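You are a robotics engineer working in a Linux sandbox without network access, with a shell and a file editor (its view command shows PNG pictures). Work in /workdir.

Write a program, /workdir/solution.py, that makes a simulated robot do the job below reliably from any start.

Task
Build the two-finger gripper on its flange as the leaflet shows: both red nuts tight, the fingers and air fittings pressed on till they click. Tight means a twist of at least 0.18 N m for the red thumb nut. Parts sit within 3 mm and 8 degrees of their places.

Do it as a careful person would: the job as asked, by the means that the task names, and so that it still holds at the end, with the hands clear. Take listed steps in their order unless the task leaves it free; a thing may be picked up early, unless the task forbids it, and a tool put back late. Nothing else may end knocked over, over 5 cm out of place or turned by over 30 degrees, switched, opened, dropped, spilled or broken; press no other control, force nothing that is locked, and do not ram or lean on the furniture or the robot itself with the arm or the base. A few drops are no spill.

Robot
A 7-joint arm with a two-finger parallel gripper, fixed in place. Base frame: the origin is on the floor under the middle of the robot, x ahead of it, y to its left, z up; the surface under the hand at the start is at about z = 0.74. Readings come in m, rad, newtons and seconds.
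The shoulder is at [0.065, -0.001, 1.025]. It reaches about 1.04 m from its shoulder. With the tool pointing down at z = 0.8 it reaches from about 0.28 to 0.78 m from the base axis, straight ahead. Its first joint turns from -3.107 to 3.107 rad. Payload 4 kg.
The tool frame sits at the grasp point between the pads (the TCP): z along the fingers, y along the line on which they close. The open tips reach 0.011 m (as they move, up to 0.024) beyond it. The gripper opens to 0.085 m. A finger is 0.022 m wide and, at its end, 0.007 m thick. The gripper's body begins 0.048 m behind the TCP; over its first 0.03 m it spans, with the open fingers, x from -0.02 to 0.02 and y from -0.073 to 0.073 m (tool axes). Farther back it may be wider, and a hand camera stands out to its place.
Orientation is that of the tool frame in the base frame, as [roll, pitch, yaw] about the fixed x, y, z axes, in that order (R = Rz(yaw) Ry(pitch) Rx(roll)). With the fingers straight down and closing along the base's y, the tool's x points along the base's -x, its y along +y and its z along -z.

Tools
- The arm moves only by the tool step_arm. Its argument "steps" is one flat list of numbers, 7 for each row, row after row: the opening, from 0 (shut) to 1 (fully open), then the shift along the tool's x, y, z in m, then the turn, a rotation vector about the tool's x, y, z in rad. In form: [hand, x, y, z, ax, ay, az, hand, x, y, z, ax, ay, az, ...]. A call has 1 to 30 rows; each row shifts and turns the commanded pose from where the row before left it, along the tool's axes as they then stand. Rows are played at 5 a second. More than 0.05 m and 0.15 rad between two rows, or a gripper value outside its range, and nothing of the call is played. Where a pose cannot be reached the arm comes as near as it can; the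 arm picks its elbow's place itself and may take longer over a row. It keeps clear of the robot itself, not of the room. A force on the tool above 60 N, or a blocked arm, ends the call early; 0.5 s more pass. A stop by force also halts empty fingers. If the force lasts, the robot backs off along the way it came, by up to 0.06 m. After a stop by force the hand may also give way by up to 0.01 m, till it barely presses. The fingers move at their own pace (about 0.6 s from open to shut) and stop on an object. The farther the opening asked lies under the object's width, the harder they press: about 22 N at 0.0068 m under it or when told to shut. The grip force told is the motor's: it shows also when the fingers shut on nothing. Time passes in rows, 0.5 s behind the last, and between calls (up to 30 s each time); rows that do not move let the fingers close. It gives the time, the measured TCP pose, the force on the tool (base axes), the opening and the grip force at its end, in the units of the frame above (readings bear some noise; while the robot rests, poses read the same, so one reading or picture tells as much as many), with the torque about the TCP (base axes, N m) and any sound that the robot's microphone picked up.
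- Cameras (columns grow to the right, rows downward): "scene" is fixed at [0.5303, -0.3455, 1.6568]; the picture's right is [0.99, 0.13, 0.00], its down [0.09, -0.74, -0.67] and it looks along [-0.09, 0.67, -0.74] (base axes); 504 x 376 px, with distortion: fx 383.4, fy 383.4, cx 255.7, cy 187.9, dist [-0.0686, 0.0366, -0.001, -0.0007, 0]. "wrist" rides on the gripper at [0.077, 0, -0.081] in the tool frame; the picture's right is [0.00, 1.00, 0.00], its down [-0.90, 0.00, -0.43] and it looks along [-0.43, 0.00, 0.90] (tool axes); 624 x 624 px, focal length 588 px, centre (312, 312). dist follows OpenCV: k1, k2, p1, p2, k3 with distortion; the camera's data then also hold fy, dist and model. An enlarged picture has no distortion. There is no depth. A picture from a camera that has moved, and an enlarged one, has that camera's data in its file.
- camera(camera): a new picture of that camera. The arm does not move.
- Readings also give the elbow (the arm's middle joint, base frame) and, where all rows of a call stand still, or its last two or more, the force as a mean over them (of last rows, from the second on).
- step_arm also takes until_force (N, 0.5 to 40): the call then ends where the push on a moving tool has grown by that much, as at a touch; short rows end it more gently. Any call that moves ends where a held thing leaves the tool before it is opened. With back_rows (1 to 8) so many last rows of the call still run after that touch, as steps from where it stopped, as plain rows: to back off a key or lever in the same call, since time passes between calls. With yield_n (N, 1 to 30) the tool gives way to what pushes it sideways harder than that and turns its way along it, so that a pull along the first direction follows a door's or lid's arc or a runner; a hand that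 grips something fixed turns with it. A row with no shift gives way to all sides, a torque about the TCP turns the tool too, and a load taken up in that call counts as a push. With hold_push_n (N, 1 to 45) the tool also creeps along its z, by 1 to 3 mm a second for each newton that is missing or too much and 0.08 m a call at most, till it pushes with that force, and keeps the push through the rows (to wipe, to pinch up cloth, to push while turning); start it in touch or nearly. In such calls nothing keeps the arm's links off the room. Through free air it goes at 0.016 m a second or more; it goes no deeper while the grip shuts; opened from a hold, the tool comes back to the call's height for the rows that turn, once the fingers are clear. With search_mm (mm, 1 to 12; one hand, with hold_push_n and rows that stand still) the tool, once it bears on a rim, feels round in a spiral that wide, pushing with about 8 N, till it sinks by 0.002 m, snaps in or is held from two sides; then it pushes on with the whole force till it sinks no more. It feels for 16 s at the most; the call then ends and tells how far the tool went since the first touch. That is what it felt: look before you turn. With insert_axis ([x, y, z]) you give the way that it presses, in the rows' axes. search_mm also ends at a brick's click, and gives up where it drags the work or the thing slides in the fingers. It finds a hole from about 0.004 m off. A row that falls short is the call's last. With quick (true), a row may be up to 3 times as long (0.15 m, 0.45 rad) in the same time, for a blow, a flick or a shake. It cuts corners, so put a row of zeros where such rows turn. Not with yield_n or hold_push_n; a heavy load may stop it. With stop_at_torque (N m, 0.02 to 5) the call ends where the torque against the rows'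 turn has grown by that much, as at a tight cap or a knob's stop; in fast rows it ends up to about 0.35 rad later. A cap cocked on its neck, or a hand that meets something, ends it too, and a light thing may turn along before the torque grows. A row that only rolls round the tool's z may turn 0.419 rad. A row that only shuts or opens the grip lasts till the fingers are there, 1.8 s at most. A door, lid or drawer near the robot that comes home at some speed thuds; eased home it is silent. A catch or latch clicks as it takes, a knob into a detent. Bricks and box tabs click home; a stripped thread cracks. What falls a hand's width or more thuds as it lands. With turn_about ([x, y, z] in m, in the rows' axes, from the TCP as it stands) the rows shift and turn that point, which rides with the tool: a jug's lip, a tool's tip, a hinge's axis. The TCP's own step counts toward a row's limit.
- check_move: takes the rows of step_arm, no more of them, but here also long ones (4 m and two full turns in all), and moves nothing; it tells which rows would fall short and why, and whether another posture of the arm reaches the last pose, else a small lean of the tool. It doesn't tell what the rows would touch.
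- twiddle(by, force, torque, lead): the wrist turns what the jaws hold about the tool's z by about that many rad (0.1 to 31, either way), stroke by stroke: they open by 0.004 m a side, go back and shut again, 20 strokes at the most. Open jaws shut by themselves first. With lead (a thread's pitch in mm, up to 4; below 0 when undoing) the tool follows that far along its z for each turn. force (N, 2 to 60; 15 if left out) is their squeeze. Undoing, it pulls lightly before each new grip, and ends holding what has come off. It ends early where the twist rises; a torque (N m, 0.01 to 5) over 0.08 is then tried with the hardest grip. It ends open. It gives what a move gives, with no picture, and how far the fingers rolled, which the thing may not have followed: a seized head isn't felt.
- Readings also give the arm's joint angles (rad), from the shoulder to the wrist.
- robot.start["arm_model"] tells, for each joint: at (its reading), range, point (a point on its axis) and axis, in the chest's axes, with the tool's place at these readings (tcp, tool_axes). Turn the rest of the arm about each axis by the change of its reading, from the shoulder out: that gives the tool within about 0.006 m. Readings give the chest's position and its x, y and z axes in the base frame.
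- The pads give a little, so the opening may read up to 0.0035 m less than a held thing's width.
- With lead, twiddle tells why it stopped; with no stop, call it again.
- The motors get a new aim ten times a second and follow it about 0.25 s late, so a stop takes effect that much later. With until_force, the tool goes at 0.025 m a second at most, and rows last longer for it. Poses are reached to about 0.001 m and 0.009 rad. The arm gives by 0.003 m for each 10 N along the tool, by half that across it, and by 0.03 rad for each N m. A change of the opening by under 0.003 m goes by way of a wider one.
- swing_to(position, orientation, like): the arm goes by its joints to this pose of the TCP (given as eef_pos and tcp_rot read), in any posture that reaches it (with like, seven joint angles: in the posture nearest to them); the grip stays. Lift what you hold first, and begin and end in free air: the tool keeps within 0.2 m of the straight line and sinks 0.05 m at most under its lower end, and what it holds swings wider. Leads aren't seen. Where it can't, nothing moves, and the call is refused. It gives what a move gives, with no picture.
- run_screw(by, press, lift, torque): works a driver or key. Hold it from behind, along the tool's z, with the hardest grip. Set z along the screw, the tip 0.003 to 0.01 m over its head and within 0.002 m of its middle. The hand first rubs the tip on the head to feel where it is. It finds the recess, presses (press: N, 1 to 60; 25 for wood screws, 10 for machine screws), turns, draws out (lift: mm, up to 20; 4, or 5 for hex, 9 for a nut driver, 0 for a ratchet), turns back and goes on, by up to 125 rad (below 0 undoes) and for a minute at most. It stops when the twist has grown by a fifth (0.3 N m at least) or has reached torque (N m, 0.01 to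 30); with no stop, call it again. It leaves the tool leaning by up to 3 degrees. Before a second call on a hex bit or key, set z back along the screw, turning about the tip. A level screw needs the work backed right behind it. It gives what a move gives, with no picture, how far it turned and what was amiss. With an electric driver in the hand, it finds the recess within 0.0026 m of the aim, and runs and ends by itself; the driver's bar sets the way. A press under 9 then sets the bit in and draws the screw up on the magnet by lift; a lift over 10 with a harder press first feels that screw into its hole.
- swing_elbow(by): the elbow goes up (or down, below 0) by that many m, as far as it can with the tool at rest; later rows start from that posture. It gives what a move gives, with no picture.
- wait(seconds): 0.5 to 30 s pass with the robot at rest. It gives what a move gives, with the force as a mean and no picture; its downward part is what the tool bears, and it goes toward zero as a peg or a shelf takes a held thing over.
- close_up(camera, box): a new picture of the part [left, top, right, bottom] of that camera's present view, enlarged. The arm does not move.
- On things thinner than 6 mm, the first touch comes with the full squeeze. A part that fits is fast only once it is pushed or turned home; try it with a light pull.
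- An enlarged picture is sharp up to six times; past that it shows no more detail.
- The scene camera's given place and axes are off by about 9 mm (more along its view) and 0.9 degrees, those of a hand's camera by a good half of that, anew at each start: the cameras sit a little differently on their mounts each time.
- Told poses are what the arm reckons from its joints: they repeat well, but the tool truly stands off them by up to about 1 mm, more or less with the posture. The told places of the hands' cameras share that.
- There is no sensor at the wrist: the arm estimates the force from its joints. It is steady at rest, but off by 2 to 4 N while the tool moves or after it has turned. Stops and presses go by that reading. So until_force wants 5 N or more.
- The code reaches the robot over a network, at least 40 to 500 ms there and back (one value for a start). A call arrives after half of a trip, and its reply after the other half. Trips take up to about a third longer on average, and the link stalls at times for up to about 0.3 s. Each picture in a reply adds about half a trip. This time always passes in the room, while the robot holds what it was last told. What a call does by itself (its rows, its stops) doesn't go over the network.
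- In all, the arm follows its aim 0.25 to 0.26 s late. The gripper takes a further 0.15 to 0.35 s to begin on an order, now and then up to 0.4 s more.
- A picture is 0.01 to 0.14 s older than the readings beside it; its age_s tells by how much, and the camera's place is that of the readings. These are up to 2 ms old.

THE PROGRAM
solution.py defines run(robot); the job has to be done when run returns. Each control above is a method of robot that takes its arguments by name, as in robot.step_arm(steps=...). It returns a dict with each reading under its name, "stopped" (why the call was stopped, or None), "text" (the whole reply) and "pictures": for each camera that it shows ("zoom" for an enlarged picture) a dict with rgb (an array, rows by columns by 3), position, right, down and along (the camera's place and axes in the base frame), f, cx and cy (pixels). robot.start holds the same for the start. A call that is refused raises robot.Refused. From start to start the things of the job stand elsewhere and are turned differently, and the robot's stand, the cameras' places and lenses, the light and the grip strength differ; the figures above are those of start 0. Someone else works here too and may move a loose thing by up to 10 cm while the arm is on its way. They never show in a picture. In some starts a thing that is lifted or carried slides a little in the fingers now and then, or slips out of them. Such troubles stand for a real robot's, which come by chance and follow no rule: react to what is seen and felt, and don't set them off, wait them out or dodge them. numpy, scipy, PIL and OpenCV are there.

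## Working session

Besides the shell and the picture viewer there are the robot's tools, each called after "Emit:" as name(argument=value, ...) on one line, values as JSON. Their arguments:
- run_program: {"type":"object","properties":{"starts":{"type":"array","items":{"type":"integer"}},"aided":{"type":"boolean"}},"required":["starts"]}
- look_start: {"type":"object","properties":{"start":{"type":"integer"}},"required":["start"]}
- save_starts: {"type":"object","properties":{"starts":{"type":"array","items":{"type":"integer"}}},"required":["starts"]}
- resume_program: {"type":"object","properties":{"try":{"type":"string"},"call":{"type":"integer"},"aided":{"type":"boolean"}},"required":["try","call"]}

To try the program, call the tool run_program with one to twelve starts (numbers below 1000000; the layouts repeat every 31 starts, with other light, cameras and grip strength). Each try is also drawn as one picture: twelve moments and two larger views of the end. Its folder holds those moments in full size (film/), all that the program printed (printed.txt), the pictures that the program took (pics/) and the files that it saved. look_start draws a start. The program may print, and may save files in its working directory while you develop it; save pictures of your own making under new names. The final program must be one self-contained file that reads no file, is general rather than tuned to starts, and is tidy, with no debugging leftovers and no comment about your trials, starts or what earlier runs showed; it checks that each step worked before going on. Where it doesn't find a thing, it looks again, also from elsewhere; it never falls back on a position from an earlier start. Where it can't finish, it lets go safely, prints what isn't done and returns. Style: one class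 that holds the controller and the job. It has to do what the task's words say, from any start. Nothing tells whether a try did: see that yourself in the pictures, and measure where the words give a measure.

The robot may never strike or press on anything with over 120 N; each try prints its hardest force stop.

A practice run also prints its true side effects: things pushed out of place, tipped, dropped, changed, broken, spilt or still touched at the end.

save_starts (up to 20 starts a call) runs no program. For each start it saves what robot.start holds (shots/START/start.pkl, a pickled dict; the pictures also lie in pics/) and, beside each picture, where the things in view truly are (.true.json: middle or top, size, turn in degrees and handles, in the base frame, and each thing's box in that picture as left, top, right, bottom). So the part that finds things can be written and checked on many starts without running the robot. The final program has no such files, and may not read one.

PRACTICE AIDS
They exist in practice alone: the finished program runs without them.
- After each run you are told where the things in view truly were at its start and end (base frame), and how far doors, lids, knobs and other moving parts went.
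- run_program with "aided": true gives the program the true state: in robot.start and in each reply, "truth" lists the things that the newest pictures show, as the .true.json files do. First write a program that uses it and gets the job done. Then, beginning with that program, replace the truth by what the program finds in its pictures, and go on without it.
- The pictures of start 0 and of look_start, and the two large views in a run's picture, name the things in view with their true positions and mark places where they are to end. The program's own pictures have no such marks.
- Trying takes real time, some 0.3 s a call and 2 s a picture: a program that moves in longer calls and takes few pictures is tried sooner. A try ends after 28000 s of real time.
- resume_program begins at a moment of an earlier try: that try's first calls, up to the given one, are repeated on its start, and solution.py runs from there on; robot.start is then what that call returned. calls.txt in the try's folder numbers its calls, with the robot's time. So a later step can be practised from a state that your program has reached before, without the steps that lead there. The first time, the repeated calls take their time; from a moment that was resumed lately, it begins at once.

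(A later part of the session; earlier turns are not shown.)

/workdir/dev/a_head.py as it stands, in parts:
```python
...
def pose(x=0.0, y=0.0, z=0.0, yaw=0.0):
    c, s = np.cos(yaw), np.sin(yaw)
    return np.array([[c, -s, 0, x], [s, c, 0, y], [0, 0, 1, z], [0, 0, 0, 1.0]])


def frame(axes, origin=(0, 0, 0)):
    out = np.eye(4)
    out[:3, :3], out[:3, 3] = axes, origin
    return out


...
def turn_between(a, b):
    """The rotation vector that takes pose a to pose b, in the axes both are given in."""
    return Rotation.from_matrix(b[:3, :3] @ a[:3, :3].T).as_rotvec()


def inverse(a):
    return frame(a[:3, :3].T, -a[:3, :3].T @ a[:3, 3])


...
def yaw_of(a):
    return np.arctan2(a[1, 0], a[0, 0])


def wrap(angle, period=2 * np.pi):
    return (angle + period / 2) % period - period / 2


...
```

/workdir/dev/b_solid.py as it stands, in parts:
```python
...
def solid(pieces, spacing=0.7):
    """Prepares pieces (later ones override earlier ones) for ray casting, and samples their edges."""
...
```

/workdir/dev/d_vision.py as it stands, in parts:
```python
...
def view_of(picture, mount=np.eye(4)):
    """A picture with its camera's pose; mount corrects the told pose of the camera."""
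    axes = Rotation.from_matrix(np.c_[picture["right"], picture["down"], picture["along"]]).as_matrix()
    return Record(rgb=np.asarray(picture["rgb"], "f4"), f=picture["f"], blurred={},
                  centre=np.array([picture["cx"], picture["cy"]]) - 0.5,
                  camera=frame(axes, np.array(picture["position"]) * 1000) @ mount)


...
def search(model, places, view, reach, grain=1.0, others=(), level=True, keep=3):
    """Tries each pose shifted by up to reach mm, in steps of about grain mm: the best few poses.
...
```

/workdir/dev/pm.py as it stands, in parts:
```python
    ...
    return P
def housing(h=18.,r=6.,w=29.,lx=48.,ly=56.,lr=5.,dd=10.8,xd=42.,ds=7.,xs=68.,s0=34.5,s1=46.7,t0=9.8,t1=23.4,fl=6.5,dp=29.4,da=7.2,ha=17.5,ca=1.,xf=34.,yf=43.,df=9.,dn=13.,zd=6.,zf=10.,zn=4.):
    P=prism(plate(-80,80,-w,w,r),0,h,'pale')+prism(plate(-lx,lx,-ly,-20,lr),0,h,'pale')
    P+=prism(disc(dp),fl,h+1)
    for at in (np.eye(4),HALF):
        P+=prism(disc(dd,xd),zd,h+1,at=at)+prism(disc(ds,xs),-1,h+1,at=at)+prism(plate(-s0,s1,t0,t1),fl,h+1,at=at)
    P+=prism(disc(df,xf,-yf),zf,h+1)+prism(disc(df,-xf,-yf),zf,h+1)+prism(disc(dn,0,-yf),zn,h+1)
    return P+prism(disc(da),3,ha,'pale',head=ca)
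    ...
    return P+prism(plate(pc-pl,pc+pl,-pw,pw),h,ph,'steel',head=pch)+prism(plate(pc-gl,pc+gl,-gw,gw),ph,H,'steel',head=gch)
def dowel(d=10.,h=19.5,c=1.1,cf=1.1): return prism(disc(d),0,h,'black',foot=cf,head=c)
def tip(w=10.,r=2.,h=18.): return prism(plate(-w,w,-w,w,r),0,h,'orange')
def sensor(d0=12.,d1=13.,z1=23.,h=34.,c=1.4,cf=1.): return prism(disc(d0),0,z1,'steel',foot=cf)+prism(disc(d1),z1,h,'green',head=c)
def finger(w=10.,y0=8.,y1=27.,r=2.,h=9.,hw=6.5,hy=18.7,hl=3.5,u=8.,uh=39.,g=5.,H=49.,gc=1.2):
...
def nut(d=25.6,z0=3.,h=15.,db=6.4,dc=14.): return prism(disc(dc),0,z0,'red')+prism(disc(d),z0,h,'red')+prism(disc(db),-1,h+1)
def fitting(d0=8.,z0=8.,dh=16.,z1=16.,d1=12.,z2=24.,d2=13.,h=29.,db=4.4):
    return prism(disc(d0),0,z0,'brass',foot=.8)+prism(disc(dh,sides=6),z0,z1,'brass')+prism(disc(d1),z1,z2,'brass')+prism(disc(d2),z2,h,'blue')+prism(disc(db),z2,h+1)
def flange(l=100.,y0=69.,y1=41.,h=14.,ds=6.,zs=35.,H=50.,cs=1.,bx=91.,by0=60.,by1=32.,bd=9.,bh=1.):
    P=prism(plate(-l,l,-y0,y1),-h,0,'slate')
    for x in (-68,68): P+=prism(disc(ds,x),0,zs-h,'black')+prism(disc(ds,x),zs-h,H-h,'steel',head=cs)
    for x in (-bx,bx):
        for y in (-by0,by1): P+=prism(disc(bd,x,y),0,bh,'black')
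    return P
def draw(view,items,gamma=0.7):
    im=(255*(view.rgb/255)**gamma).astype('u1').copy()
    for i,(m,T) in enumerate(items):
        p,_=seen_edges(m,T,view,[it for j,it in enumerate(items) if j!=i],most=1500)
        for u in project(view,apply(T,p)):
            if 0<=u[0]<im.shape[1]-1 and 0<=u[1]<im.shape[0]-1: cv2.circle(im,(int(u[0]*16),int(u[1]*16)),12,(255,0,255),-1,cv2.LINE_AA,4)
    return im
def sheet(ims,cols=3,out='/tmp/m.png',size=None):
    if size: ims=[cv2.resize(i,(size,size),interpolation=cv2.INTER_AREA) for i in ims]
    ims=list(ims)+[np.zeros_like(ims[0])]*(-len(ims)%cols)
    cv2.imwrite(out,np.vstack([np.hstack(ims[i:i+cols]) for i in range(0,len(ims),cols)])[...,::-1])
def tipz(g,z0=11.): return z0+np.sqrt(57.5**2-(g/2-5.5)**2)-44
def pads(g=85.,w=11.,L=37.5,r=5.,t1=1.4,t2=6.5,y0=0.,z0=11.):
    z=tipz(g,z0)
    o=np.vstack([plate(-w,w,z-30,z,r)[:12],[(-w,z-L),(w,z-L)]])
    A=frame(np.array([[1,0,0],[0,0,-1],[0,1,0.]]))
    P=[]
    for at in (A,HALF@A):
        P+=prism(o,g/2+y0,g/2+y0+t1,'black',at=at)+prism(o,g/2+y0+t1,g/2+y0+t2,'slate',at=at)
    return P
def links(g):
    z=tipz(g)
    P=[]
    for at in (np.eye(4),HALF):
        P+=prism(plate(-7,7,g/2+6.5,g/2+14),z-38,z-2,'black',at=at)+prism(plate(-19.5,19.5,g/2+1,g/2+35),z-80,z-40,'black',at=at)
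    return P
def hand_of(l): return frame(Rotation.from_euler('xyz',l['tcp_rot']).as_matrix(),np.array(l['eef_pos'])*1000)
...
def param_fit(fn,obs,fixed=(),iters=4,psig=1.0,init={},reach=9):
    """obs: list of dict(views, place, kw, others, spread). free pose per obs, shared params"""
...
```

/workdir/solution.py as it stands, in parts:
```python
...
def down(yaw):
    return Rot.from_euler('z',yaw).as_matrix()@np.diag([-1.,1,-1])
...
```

View /tmp/m.png

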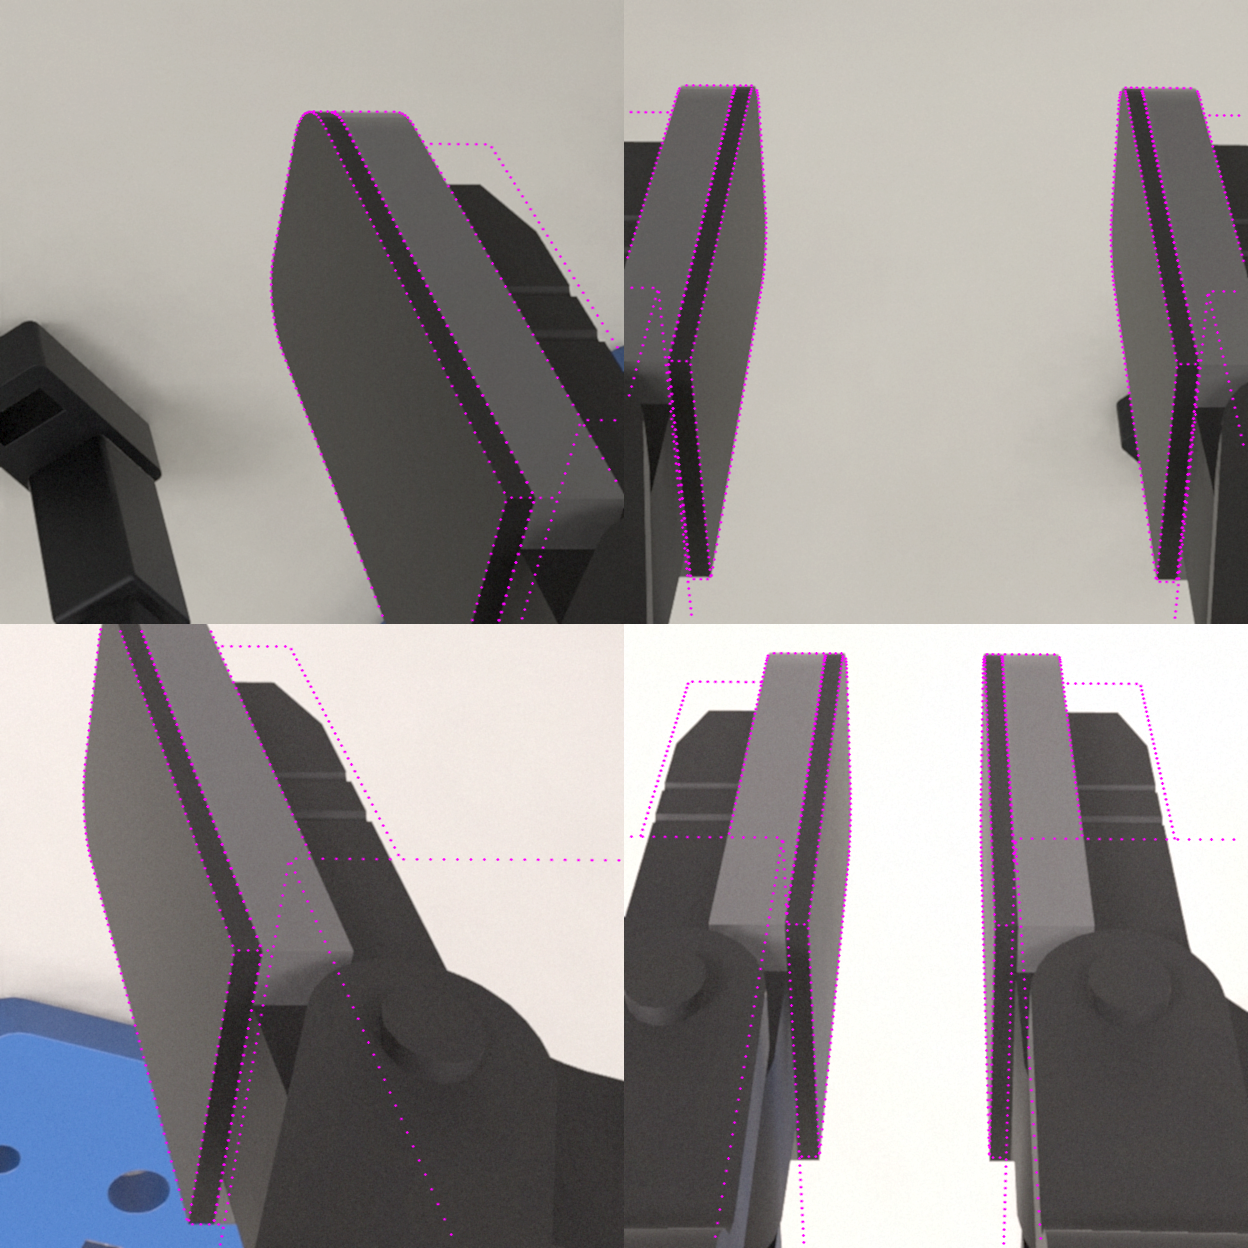

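```bash
cd /workdir/dev; sed -i 's/def pads(g=85.,w=11.,L=37.5,r=5.,t1=1.4,t2=6.5/def pads(g=85.,w=11.,L=37.5,r=5.,t1=1.55,t2=6.6/' pm.py
cat >> pm.py <<'EOF'
def calib(last,pics,allpairs):
    g=last['finger_gap']*1000;H=hand_of(last);vs=[view_of(p) for p in pics];v=vs[0];m=solid(pads(g))
    P=search(m,[pose(*(d*v.camera[:3,2]))@H for d in range(-30,31,3)],v,15,0.7,level=False)
    r=max([fit(m,p,[v],spread=(5,5,5,1*DEG,1*DEG,1*DEG)) for p in P],key=lambda r:r.score)
    r=fit(m,r.place,vs,spread=(5,5,5,1*DEG,1*DEG,1*DEG))
    A=[inverse(view_of(p).camera)@hand_of(l) for l,p in allpairs]
    N=frame(Rotation.from_matrix([a[:3,:3] for a in A]).mean().as_matrix(),np.mean([a[:3,3] for a in A],0))
    return N@inverse(r.place)@v.camera
KIND={'gripper housing':(housing,(0,-13.5)),'brass pinion':(pinion,(0,0)),'gripper cover':(cover,(0,0)),'toothed rack':(rack,(0,-2)),'dowel pin':(dowel,(0,0)),'finger tip':(tip,(0,0)),'jaw sensor':(sensor,(0,0)),'snap-on finger':(finger,(0,9.5)),'red thumb nut':(nut,(0,0)),'air fitting':(fitting,(0,0))}
def true_pose(t):
    c=KIND[t['name']][1]
    return pose(t['centre'][0]*1000,t['centre'][1]*1000,740,t['yaw']*DEG)@pose(-c[0],-c[1])
EOF
cat > t3.py <<'EOF'
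from pm import *
import sys
runs={}
for run in ('005_start1','009_start2','009_start6'):
    L=pickle.load(open(f'/workdir/runs/{run}/log.pkl','rb'))
    pairs=[(l[1],l[2]) for l in L if l[0]!='hand']
    if run[:3]=='005':
        h=pickle.load(open('/workdir/runs/007_start1/log.pkl','rb'))[0];M=calib(h[0],[h[1]],pairs)
    else:
        hl=[l for l in L if l[0]=='hand'];M=calib(hl[0][1],[hl[0][2],hl[1][3],hl[2][3]],pairs)
    print(run,np.round(M[:3,3],2),np.round(turn_between(np.eye(4),M)/DEG,2))
    runs[run]=(L,M)
ims=[]
for name,(fn,_) in KIND.items():
    if len(sys.argv)>1 and fn.__name__ not in sys.argv: continue
    m=solid(fn());obs=[];dev=[]
    for run,(L,M) in runs.items():
        tr=[t for t in L[0][4] if t['name']==name][0];T=true_pose(tr)
        for l in L:
            if l[0]!=name: continue
            v=view_of(l[3] or l[2],M);H=hand_of(l[1]);oth=[(solid(pads()+links(85)),H)]
            S=(3,3,.4,.2*DEG,.2*DEG,3*DEG)
            r=fit(m,search(m,[T],v,4,0.4,oth)[0],[v],oth,slack=1,spread=S)
            P=r.place.copy();P[2,3]=740
            if r.score>0.4: obs.append(dict(views=[v],place=P,spread=S,others=oth,T=T))
    p=param_fit(fn,obs,iters=6)
    p=param_fit(fn,obs,iters=3,init=p)
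    print('   off',np.round([np.r_[(inverse(o['T'])@o['place'])[:3,3],wrap(yaw_of(inverse(o['T'])@o['place']))/DEG] for o in obs],1).mean(0).round(2),np.round([(o['place']-o['T'])[:3,3] for o in obs],1).std(0).round(2))
    ims.append(draw(obs[-2]['views'][0],[(obs[-2]['model'],obs[-2]['place'])]))
    if len(sys.argv)>1: ims+=[draw(o['views'][0],[(o['model'],o['place'])]) for o in obs[:2]]
sheet(ims,4 if len(ims)>9 else 3,size=480)
EOF
time python3 t3.py
```

```text
005_start1 [ 0.37 -4.58 -2.58] [ 0.03 -0.01  0.09]
009_start2 [  1.02  -5.21 -16.58] [ 0.18 -0.07 -0.36]
009_start6 [ 2.98  1.02 -4.46] [ 0.58 -0.05 -0.26]
housing h=17.69, r=6.11, w=28.98, lx=48.04, ly=55.99, lr=5.19?, dd=10.56?, xd=41.96, ds=6.75?, xs=68.05?, s0=35.05, s1=46.99, t0=9.39, t1=23.75, fl=5.38, dp=29.94?, da=6.91, ha=16.89, ca=1.27, xf=34.07, yf=42.99, df=8.30?, dn=13.23?, zd=5.47?, zf=6.83?, zn=4.72? scores [0.92 0.83 0.88 0.88 0.91 0.74 0.9  0.82 0.73]
housing h=17.65, r=6.11, w=28.98, lx=48.06, ly=56.00, lr=5.19?, dd=10.66?, xd=41.95, ds=6.64?, xs=67.99?, s0=35.01, s1=47.00, t0=9.42, t1=23.77, fl=5.32, dp=29.99?, da=6.96, ha=16.87, ca=1.30, xf=34.09, yf=42.96, df=8.50?, dn=13.23?, zd=5.39?, zf=6.26?, zn=5.09? scores [0.91 0.85 0.88 0.91 0.9  0.75 0.91 0.82 0.73]
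   off [-0.18 -0.17  0.08 -0.18] [0.72 0.6  0.62]
pinion h=11.24, dr=18.89, db=7.88, ro=13.55, w0=1.41, w1=1.54, r1=11.25, w2=0.52 scores [0.9  0.8  0.77 0.74 0.75 0.69 0.75 0.78 0.73]
pinion h=11.23, dr=18.90, db=7.88, ro=13.55, w0=1.40, w1=1.55, r1=11.18, w2=0.52 scores [0.9  0.81 0.78 0.75 0.76 0.7  0.75 0.77 0.74]
   off [-0.38  0.5   0.03  0.06] [0.29 0.58 0.57]
cover h=7.42, r=6.10, w=28.99, dd=10.52, xd=42.05, ds=6.66, xs=68.05, s0=5.78, s1=46.06, t0=13.40, t1=23.66 scores [0.85 0.98 0.95 0.95 0.9  0.9  0.89 0.99 0.98 1.   0.84 0.97 0.98 0.98
 0.98 0.99 0.96 0.99 0.99]
cover h=7.37, r=6.12, w=28.98, dd=10.52, xd=42.05, ds=6.66, xs=68.04, s0=5.77, s1=46.08, t0=13.30, t1=23.67 scores [0.88 0.98 0.95 0.95 0.9  0.9  0.9  1.   0.98 1.   0.85 0.97 0.98 0.98
 0.98 0.99 0.96 0.99 0.99]
   off [0.52 0.38 0.35 0.07] [0.36 0.53 0.38]
rack h=11.20, w=4.22, tt=8.20, w0=2.49, w1=0.71, x0=0.28, pc=20.04, pl=9.04, pw=4.02, ph=20.48, pch=0.81, gl=6.04, gw=3.03, H=29.51, gch=1.20 scores [0.92 0.91 0.78 0.87 0.79 0.9  0.87 0.84 0.9 ]
rack h=11.20, w=4.23, tt=8.20, w0=2.50, w1=0.71, x0=0.29, pc=20.04, pl=9.04, pw=4.03, ph=20.49, pch=0.80, gl=6.04, gw=3.03, H=29.52, gch=1.19 scores [0.91 0.91 0.78 0.86 0.79 0.88 0.87 0.85 0.91]
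   off [-0.14 -0.03 -0.12  0.14] [0.54 0.51 0.45]
dowel d=10.05, h=18.52, c=1.20, cf=-0.01 scores [1.   0.89 0.89 0.95 0.89 0.9  0.94 0.94 0.9 ]
dowel d=10.05, h=18.50, c=1.20, cf=-0.01 scores [1.   0.89 0.89 0.95 0.89 0.9  0.94 0.94 0.9 ]
   off [-0.27 -0.09  0.04 -0.23] [0.8  0.91 0.49]
tip w=10.00, r=1.97, h=17.92 scores [1.   1.   1.   0.99 1.   1.   1.   0.78 1.  ]
tip w=10.00, r=1.98, h=17.91 scores [1.   1.   1.   0.99 1.   1.   1.   0.78 1.  ]
   off [ 0.19  0.06  0.01 -0.07] [0.32 0.49 0.46]
sensor d0=11.96, d1=13.17, z1=22.12?, h=34.15?, c=1.50, cf=0.44? scores [1.   0.92 0.84 0.93 0.9  0.77 0.96 0.92 0.9 ]
sensor d0=11.99, d1=13.19, z1=21.77, h=33.83, c=1.50, cf=0.02 scores [1.   0.9  0.83 0.93 0.91 0.78 0.96 0.91 0.9 ]
   off [-0.06 -0.04  0.02 -0.08] [0.51 0.58 0.56]
finger w=9.94, y0=8.17, y1=26.80, r=1.98, h=9.99, hw=6.41, hy=18.83, hl=3.40, u=7.92, uh=37.32, g=5.00, H=49.03, gc=1.19 scores [0.91 0.83 0.79 0.82 0.81 0.88 0.8  0.8  0.88]
finger w=9.94, y0=8.17, y1=26.80, r=1.98, h=9.99, hw=6.41, hy=18.82, hl=3.40, u=7.92, uh=37.30, g=5.00, H=49.00, gc=1.19 scores [0.92 0.83 0.79 0.83 0.81 0.88 0.8  0.8  0.88]
   off [ 0.13  0.24 -0.01 -0.24] [0.39 0.52 0.42]
nut d=25.90, z0=5.04?, h=14.77?, db=6.62, dc=13.63? scores [0.52 0.77 0.7  0.64 0.65 0.62 0.61 0.64 0.57]
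nut d=25.88, z0=5.10?, h=14.81?, db=6.62, dc=13.40? scores [0.61 0.78 0.69 0.66 0.65 0.62 0.62 0.63 0.56]
   off [-0.1   0.09  0.09  0.29] [0.29 0.39 0.58]
fitting d0=7.91, z0=6.17, dh=14.15, z1=17.04, d1=12.50, z2=25.26, d2=13.10, h=28.85, db=4.44 scores [1.   0.72 0.7  0.69 0.63 0.62 0.74 0.66]
fitting d0=7.89, z0=6.14, dh=14.16, z1=17.03, d1=12.50, z2=25.24, d2=13.10, h=28.84, db=4.44 scores [1.   0.73 0.71 0.69 0.63 0.62 0.73 0.68]
   off [ 0.06 -0.19 -0.    0.25] [0.56 0.46 0.39]
real	1m3.600s
user	1m31.362s
sys	0m1.023s
```

View /tmp/m.png

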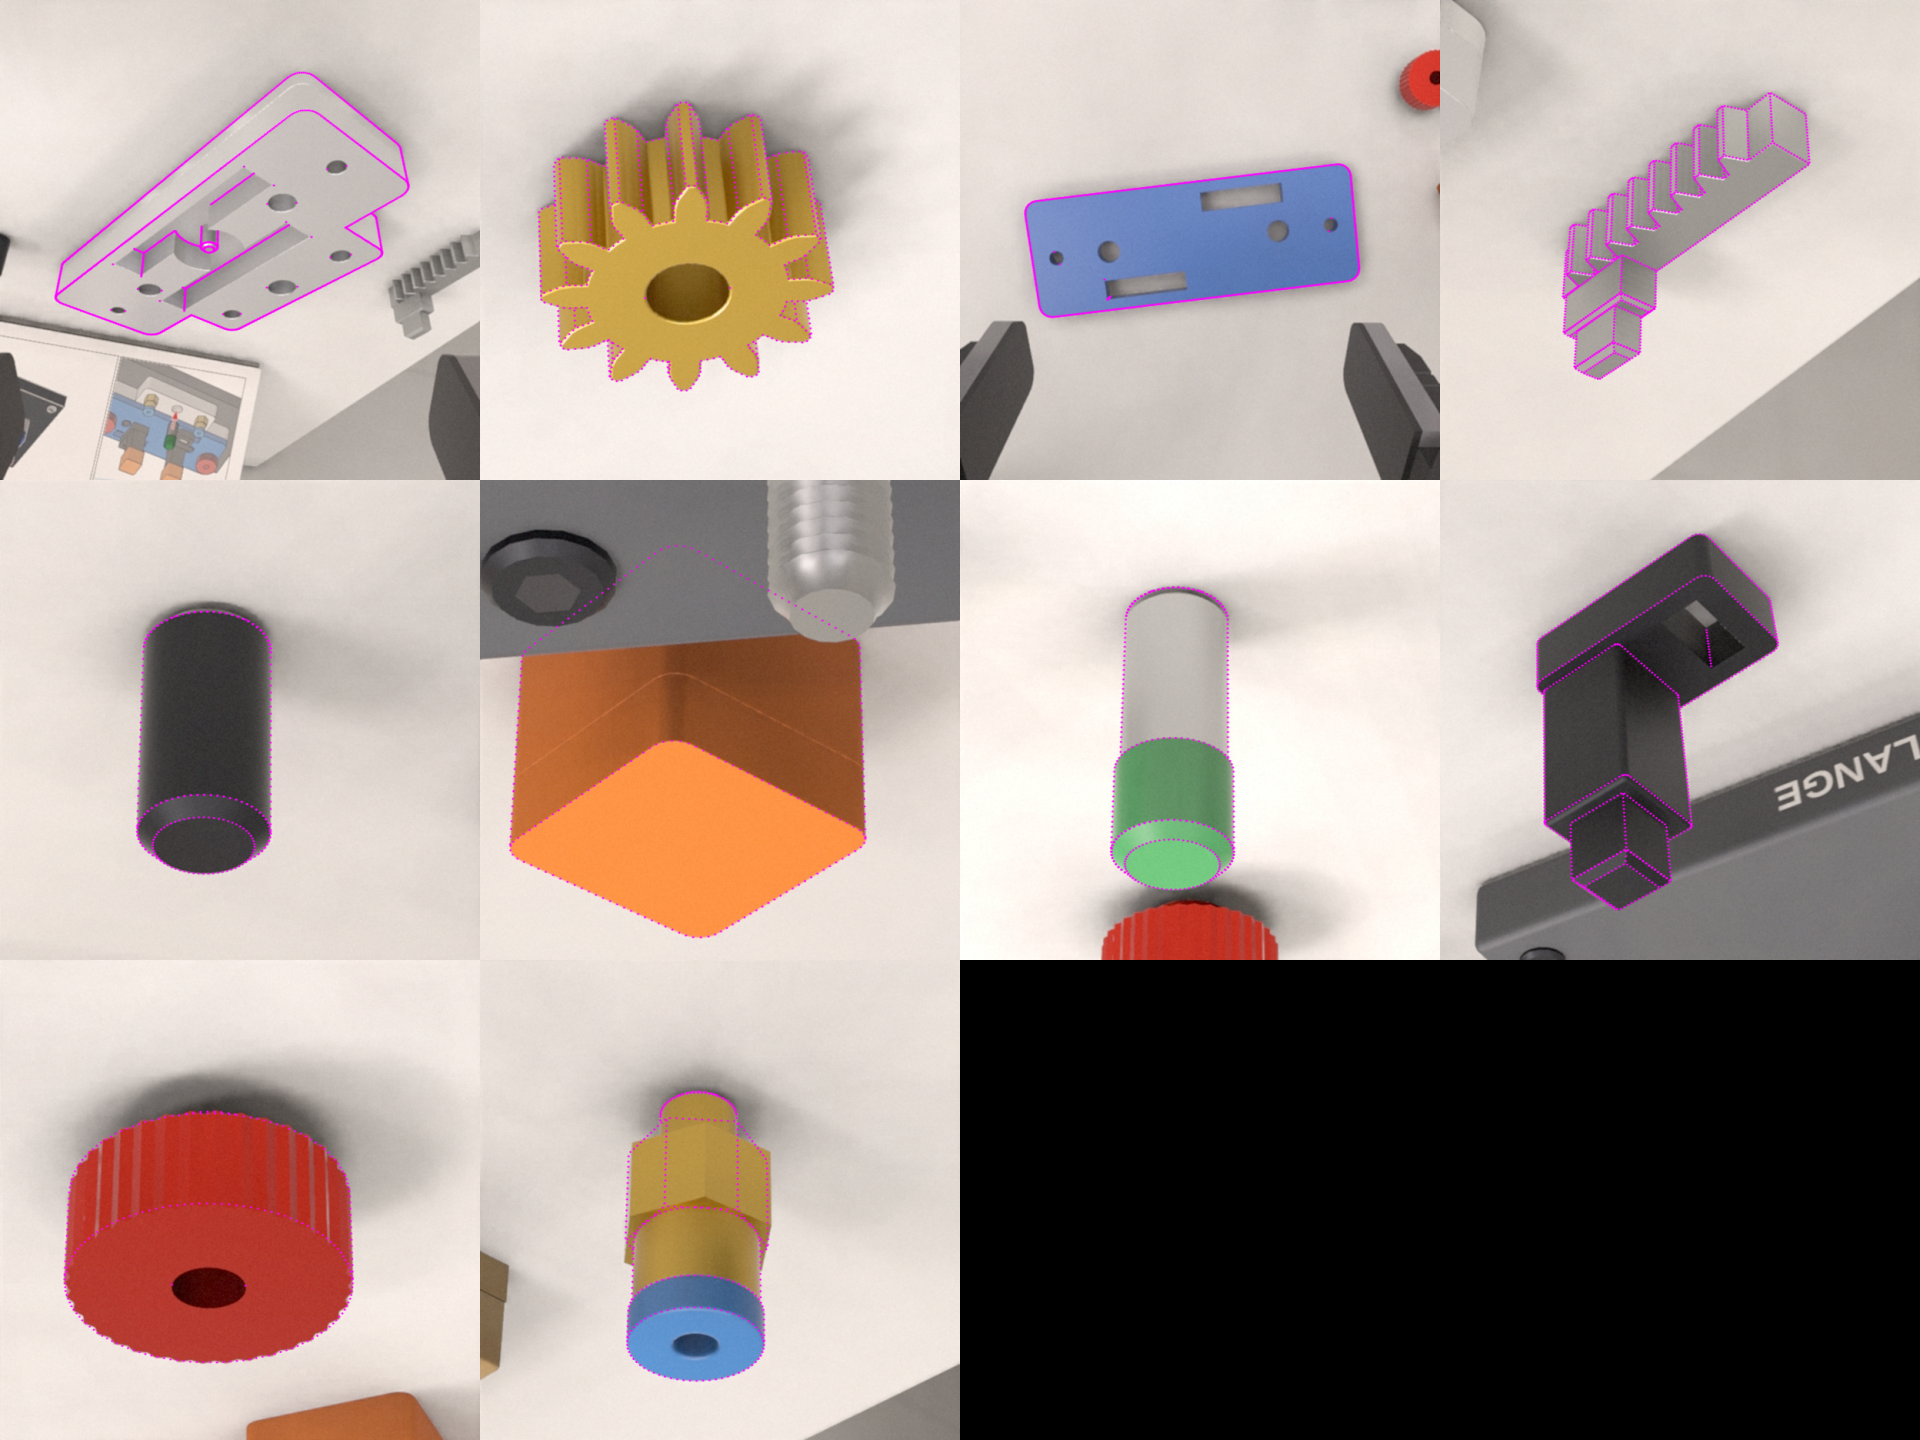

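```bash
cd /workdir/dev; sed -i 's/-1,h+1/0,h/g; s/,h+1/,h/g; s/disc(dh,sides=6),z0,z1,.brass.)/disc(dh,sides=6),z0,z1,"brass",at=pose(yaw=np.pi\/6))/; s/z0=8.,dh=16.,z1=16.,d1=12.,z2=24.,d2=13.,h=29./z0=8.,dh=16.,z1=16.,d1=12.5,z2=25.,d2=13.,h=29./' pm.py
sed -i 's/p=param_fit(fn,obs,iters=6)/p=param_fit(fn,obs,iters=6,fixed=("cf",))/; s/p=param_fit(fn,obs,iters=3,init=p)/p=param_fit(fn,obs,iters=3,init=p,fixed=("cf",))/' t3.py
sed -i 's/c=1.1,cf=1.1/c=1.2,cf=1.2/; s/c=1.4,cf=1\./c=1.5,cf=1.2/; s/fl=6.5,dp=29.4/fl=5.5,dp=30./; s/t0=9.8,t1=23.4/t0=9.5,t1=23.7/; s/zd=6.,zf=10.,zn=4./zd=6.,zf=8.,zn=4./' pm.py
time python3 t3.py housing cover dowel sensor fitting nut pinion finger| cut -c1-400
cat > t4.py <<'EOF'
from pm import *
m=solid(flange());obs=[]
for run in ('005_start1','009_start2','009_start6'):
    L=pickle.load(open(f'/workdir/runs/{run}/log.pkl','rb'))
    pairs=[(l[1],l[2]) for l in L if l[0]!='hand']
    if run[:3]=='005':
        h=pickle.load(open('/workdir/runs/007_start1/log.pkl','rb'))[0];M=calib(h[0],[h[1]],pairs)
    else:
        hl=[l for l in L if l[0]=='hand'];M=calib(hl[0][1],[hl[0][2],hl[1][3],hl[2][3]],pairs)
    T=None
    for l in [l for l in L if l[0]=='flange']:
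        v=view_of(l[2],M);H=hand_of(l[1]);oth=[(solid(pads()+links(85)),H)]
        S=(3,3,.4,.2*DEG,.2*DEG,3*DEG)
        P=search(m,[pose(390,340,754,a*DEG) for a in range(-56,-34,2)],v,70,1.5,oth) if T is None else [T]
        r=max([fit(m,p,[v],oth,slack=3,spread=S) for p in P],key=lambda r:r.score);T=r.place
        print(np.round(T[:3,3],1),yaw_of(T)/DEG,r.score)
        obs.append(dict(views=[v],place=T,spread=S,others=oth))
p=param_fit(flange,obs,iters=6,psig=2)
p=param_fit(flange,obs,iters=6,init=p)
print(np.round([o['place'][2,3] for o in obs],1))
sheet([draw(o['views'][0],[(o['model'],o['place'])]) for o in obs[3:9]],3,'/tmp/m2.png')
EOF
python3 t4.py
```

```text
005_start1 [ 0.37 -4.58 -2.58] [ 0.03 -0.01  0.09]
009_start2 [  1.02  -5.21 -16.58] [ 0.18 -0.07 -0.36]
009_start6 [ 2.98  1.02 -4.46] [ 0.58 -0.05 -0.26]
housing h=17.60, r=6.06?, w=29.01, lx=48.02, ly=56.03, lr=5.17?, dd=10.43, xd=42.00, ds=6.64, xs=68.00, s0=34.54, s1=46.49, t0=9.83, t1=23.46, fl=5.88, dp=29.29, da=6.93, ha=16.89, ca=1.30, xf=33.98, yf=43.00, df=8.55, dn=12.70, zd=5.49?, zf=6.27?, zn=5.54? scores [0.94 0.92 0.9  0.94 0.94 0.84 0.95 0.87 0.8 ]
housing h=17.55, r=6.13, w=29.02, lx=48.03, ly=56.03, lr=5.20?, dd=10.43, xd=42.00, ds=6.62, xs=68.02, s0=34.54, s1=46.48, t0=9.84, t1=23.45, fl=5.84, dp=29.26, da=6.97, ha=16.84, ca=1.27, xf=34.00, yf=43.00, df=8.56, dn=12.69, zd=5.35?, zf=6.07?, zn=5.63? scores [0.94 0.92 0.91 0.93 0.94 0.85 0.94 0.87 0.83]
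   off [-0.19 -0.21  0.13 -0.18] [0.71 0.62 0.52]
pinion h=11.25, dr=18.88, db=7.90, ro=13.55, w0=1.38, w1=1.55, r1=11.20, w2=0.53 scores [0.92 0.83 0.79 0.74 0.77 0.72 0.77 0.79 0.76]
pinion h=11.24, dr=18.89, db=7.91, ro=13.55, w0=1.38, w1=1.56, r1=11.17, w2=0.53 scores [0.92 0.84 0.8  0.75 0.77 0.72 0.76 0.78 0.76]
   off [-0.38  0.51  0.03  0.07] [0.33 0.6  0.48]
cover h=7.42, r=6.07, w=28.99, dd=10.68, xd=42.07, ds=6.75, xs=68.12, s0=6.02, s1=46.06, t0=14.11, t1=23.50 scores [0.87 0.98 0.96 0.93 0.92 0.92 0.91 0.99 0.97 0.92 0.9  0.97 0.99 0.99
 0.99 0.98 0.92 0.97 0.97]
cover h=7.38, r=6.12, w=28.99, dd=10.67, xd=42.06, ds=6.75, xs=68.11, s0=6.02, s1=46.05, t0=14.11, t1=23.49 scores [0.87 0.98 0.96 0.93 0.92 0.93 0.92 0.99 0.97 0.92 0.91 0.97 0.98 0.99
 0.99 0.98 0.91 0.97 0.97]
   off [0.51 0.38 0.4  0.07] [0.34 0.52 0.37]
dowel d=9.98, h=19.53, c=1.19 scores [1.   0.88 0.88 0.95 0.91 0.89 0.95 0.94 0.9 ]
dowel d=9.98, h=19.53, c=1.19 scores [1.   0.89 0.88 0.95 0.9  0.89 0.95 0.94 0.9 ]
   off [ 0.08 -0.14  0.02 -0.38] [0.38 0.44 0.46]
sensor d0=11.91, d1=13.10, z1=22.82, h=34.81, c=1.49 scores [1.   0.91 0.84 0.93 0.89 0.78 0.96 0.91 0.9 ]
sensor d0=11.91, d1=13.10, z1=22.83, h=34.82, c=1.49 scores [1.   0.91 0.83 0.93 0.89 0.79 0.96 0.92 0.91]
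   off [-0.04  0.13 -0.03  0.01] [0.55 0.45 0.55]
finger w=9.94, y0=8.20, y1=26.78, r=1.99, h=9.96, hw=6.42, hy=18.80, hl=3.39, u=7.92, uh=37.34, g=5.00, H=49.07, gc=1.20 scores [0.9  0.84 0.8  0.84 0.81 0.88 0.8  0.81 0.88]
finger w=9.94, y0=8.20, y1=26.79, r=1.99, h=9.95, hw=6.42, hy=18.80, hl=3.39, u=7.92, uh=37.31, g=5.00, H=49.04, gc=1.19 scores [0.9  0.84 0.8  0.84 0.81 0.88 0.8  0.81 0.88]
   off [ 0.14  0.27 -0.01 -0.23] [0.41 0.53 0.4 ]
nut d=25.89, z0=4.93?, h=14.80?, db=6.70, dc=13.78? scores [0.65 0.8  0.73 0.68 0.71 0.66 0.65 0.68 0.61]
nut d=25.89, z0=4.95?, h=14.80?, db=6.70, dc=13.70? scores [0.68 0.83 0.73 0.69 0.71 0.67 0.66 0.7  0.63]
   off [-0.09  0.06  0.07  0.29] [0.3  0.4  0.59]
fitting d0=7.90, z0=7.91, dh=16.06, z1=17.03, d1=12.49, z2=25.24, d2=13.10, h=28.86, db=4.42 scores [0.99 0.98 0.95 0.94 0.86 0.95 0.94 0.96 0.97]
fitting d0=7.85, z0=7.93, dh=16.06, z1=17.04, d1=12.49, z2=25.24, d2=13.10, h=28.86, db=4.42 scores [0.99 0.99 0.95 0.95 0.86 0.95 0.94 0.95 0.97]
   off [ 0.16 -0.09  0.02  0.22] [0.56 0.53 0.34]
[366.8 367.1 754.5] -44.88601923892901 0.9216412258549402
[367.9 367.9 755. ] -45.08982034612872 0.6562783652633304
[367.6 369.5 755.2] -45.09500895900182 0.6960098482332997
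[402.3 334.2 754.3] -45.792083649263624 0.4599905751494863
[404.6 333.6 755.1] -45.03573189281302 0.7602898471758179
[403.9 333.3 755.4] -44.93019497754241 0.7107777110181049
[374.7 360.8 754.7] -45.08349855031576 0.44817916004897973
[373.5 363.2 755.7] -44.86997105693667 0.512813751727714
[370.8 365.4 757. ] -45.13031069000277 0.6132299196449945
flange l=100.04, y0=66.79, y1=44.23, h=14.67, ds=3.79, zs=32.94, H=50.34, cs=1.75, bx=90.56, by0=57.03, by1=35.04, bd=8.68, bh=0.90 scores [0.92 0.81 0.88 0.77 0.92 0.87 0.43 0.55 0.7 ]
flange l=99.74, y0=65.86, y1=44.93, h=14.75, ds=5.45, zs=33.59, H=50.82, cs=2.50, bx=90.34, by0=56.12, by1=35.78, bd=8.71, bh=0.94 scores [0.94 0.89 0.88 0.92 0.95 0.93 0.51 0.54 0.71]
[753.4 755.5 755.7 756.2 755.4 756.1 756.2 755.5 756.9]
real	1m0.108s
user	1m29.544s
sys	0m0.762s
```

View /tmp/m2.png

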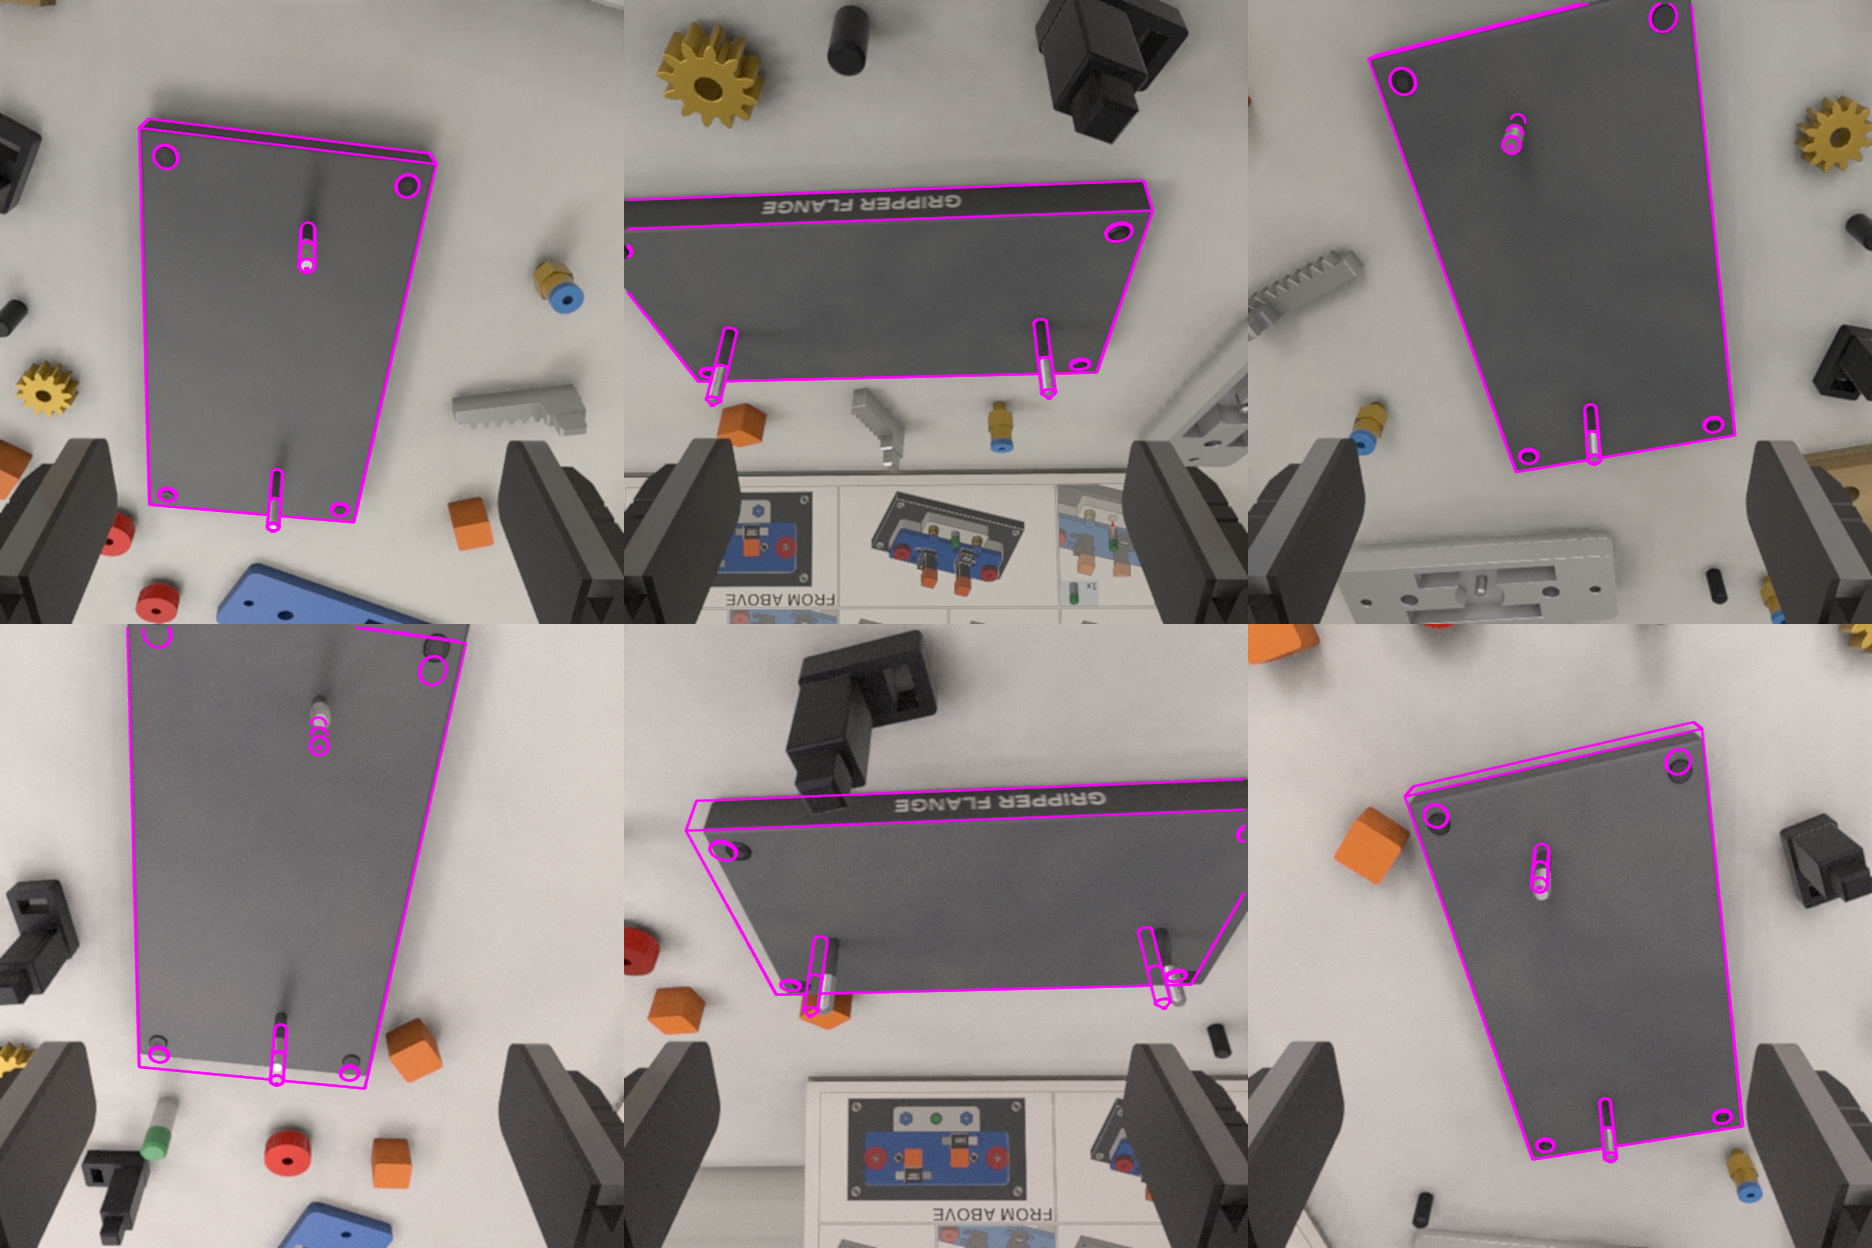

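```bash
cd /workdir/dev; sed -i 's/def flange(l=100.,y0=69.,y1=41.,h=14.,ds=6.,zs=35.,H=50.,cs=1.,bx=91.,by0=60.,by1=32.,bd=9.,bh=1.)/def flange(l=100.,y0=66.,y1=45.,h=15.,ds=6.,zs=34.,H=51.,cs=1.2,bx=90.5,by0=56.5,by1=35.5,bd=9.,bh=1.)/' pm.py
sed -i 's/ if T is None else \[T\]//; s/390,340,754/390,340,755/; s/p=param_fit(flange,obs,iters=6,psig=2)/p=param_fit(flange,obs,iters=6,psig=1,fixed=("cs","ds"))/; s/p=param_fit(flange,obs,iters=6,init=p)/p=param_fit(flange,obs,iters=6,init=p,fixed=("cs",))/' t4.py; python3 t4.py
python3 - <<'EOF'
import pickle,cv2,numpy as np
L=pickle.load(open('/workdir/runs/009_start6/log.pkl','rb'))
a=[l for l in L if l[0]=='finger tip'][1][3]['rgb']
b=[l for l in L if l[0]=='red thumb nut'][1][3]['rgb']
c=[l for l in L if l[0]=='air fitting'][1][3]['rgb']
cv2.imwrite('/tmp/m.png',cv2.resize(np.hstack([a,b,c])[...,::-1],None,fx=.7,fy=.7))
EOF
```

```text
[365.  365.5 755.9] -44.94723235670818 0.9393274223270419
[368.6 362.5 754.7] -44.84570888019768 0.4507907202151987
[360.9 370.5 755.2] -45.09175345313837 0.5578417526087502
[403.9 327.6 755.8] -45.06929191551589 0.6171866282415076
[402.3 331.2 755.1] -44.96027975079915 0.9293251418250345
[401.  330.5 755.6] -45.01132945488007 0.9318957479669012
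[371.9 359.8 755.6] -45.052660102949645 0.45335771449554096
[366.6 366.8 755.2] -45.071428875834314 0.8937342674755009
[357.6 374.3 755.6] -45.0508717356345 0.4149324223627078
flange l=99.59, y0=65.71, y1=45.49, h=14.69, zs=33.88, H=49.22, bx=90.06, by0=56.11, by1=35.92, bd=8.77, bh=1.00 scores [0.96 0.86 0.55 0.92 0.91 0.92 0.48 0.92 0.41]
flange l=99.32, y0=65.70, y1=45.44, h=14.77, ds=5.65, zs=33.55, H=49.34, bx=89.98, by0=56.10, by1=35.91, bd=8.76, bh=0.90 scores [0.97 0.85 0.6  0.95 0.93 0.96 0.93 0.9  0.42]
[755.9 754.6 753.5 756.  755.9 756.  755.6 756.  755.8]
```

View /tmp/m.png

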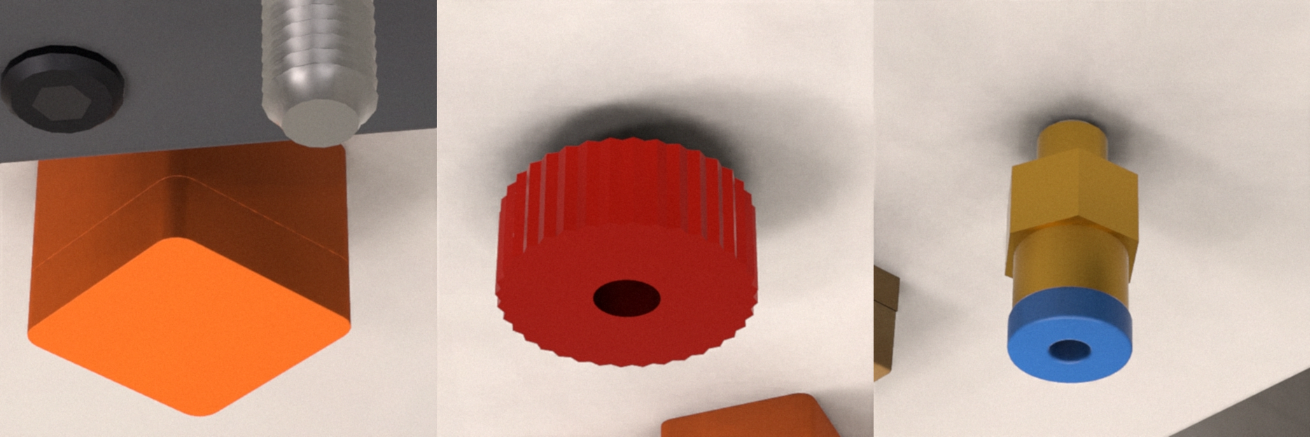

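```bash
cd /workdir/dev
python3 - <<'EOF'
import json,numpy as np
for i in range(16):
    T={}
    for c in ('scene','wrist'):
        for t in json.load(open(f'/workdir/shots/{i}/pics/000_{c}.true.json'))['things']: T[tuple(t['centre'])]=t
    T=list(T.values());P=np.array([t['centre'][:2] for t in T]);r=np.hypot(*P.T)
    o=np.argsort(-r);D=np.linalg.norm(P[:,None]-P,axis=2)+np.eye(len(P));a,b=np.unravel_index(D.argmin(),D.shape)
    print(i,len(T),'far',[(T[k]['name'].split()[-1],round(r[k],2),int((T[k]['yaw']-np.degrees(np.arctan2(P[k,1],P[k,0]))+90)%180-90)) for k in o[:3]],'near',round(r.min(),2),'mind',round(D.min(),3),T[a]['name'].split()[-1],T[b]['name'].split()[-1],{t['tilt'] for t in T},{t['foot_top_z'][0] for t in T})
EOF
```

```text
0 16 far [('cover', np.float64(0.9), -27), ('sensor', np.float64(0.78), -75), ('finger', np.float64(0.73), -44)] near 0.46 mind 0.054 nut fitting {0} {0.74}
1 16 far [('cover', np.float64(0.68), -84), ('nut', np.float64(0.67), 44), ('pinion', np.float64(0.65), -14)] near 0.38 mind 0.048 pin sensor {0} {0.74}
2 16 far [('tip', np.float64(0.65), 36), ('rack', np.float64(0.64), 21), ('cover', np.float64(0.63), 2)] near 0.33 mind 0.036 pin fitting {0} {0.74}
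3 16 far [('tip', np.float64(0.8), -15), ('nut', np.float64(0.77), 55), ('tip', np.float64(0.77), 17)] near 0.45 mind 0.064 tip nut {0} {0.74}
4 16 far [('fitting', np.float64(0.85), 62), ('tip', np.float64(0.75), 15), ('tip', np.float64(0.73), 84)] near 0.44 mind 0.055 fitting nut {0} {0.74}
5 16 far [('cover', np.float64(0.73), 21), ('housing', np.float64(0.73), -1), ('fitting', np.float64(0.72), 89)] near 0.39 mind 0.068 sensor fitting {0} {0.74}
6 16 far [('rack', np.float64(0.67), -38), ('pin', np.float64(0.65), 41), ('housing', np.float64(0.64), -42)] near 0.37 mind 0.058 tip nut {0} {0.74}
7 16 far [('fitting', np.float64(0.76), 40), ('pinion', np.float64(0.72), 3), ('cover', np.float64(0.7), -74)] near 0.4 mind 0.049 pin sensor {0} {0.74}
8 16 far [('cover', np.float64(0.78), 16), ('tip', np.float64(0.76), 63), ('finger', np.float64(0.75), 21)] near 0.42 mind 0.04 pin pin {0} {0.74}
9 16 far [('fitting', np.float64(0.77), 68), ('cover', np.float64(0.72), 66), ('pinion', np.float64(0.72), -4)] near 0.42 mind 0.057 rack pin {0} {0.74}
10 16 far [('pinion', np.float64(0.77), 82), ('finger', np.float64(0.76), -81), ('tip', np.float64(0.73), 35)] near 0.43 mind 0.034 tip pin {0} {0.74}
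11 16 far [('cover', np.float64(0.88), -39), ('pinion', np.float64(0.86), 17), ('fitting', np.float64(0.8), 43)] near 0.47 mind 0.061 tip finger {0} {0.74}
12 16 far [('housing', np.float64(0.7), -27), ('tip', np.float64(0.68), 23), ('rack', np.float64(0.66), -31)] near 0.35 mind 0.052 tip finger {0} {0.74}
13 16 far [('tip', np.float64(0.9), 11), ('cover', np.float64(0.82), -69), ('pin', np.float64(0.79), -31)] near 0.47 mind 0.059 rack finger {0} {0.74}
14 16 far [('housing', np.float64(0.72), -14), ('rack', np.float64(0.69), 73), ('cover', np.float64(0.69), -53)] near 0.41 mind 0.032 pin fitting {0} {0.74}
15 16 far [('cover', np.float64(0.89), -74), ('tip', np.float64(0.79), -56), ('rack', np.float64(0.75), -48)] near 0.45 mind 0.056 tip finger {0} {0.74}
```

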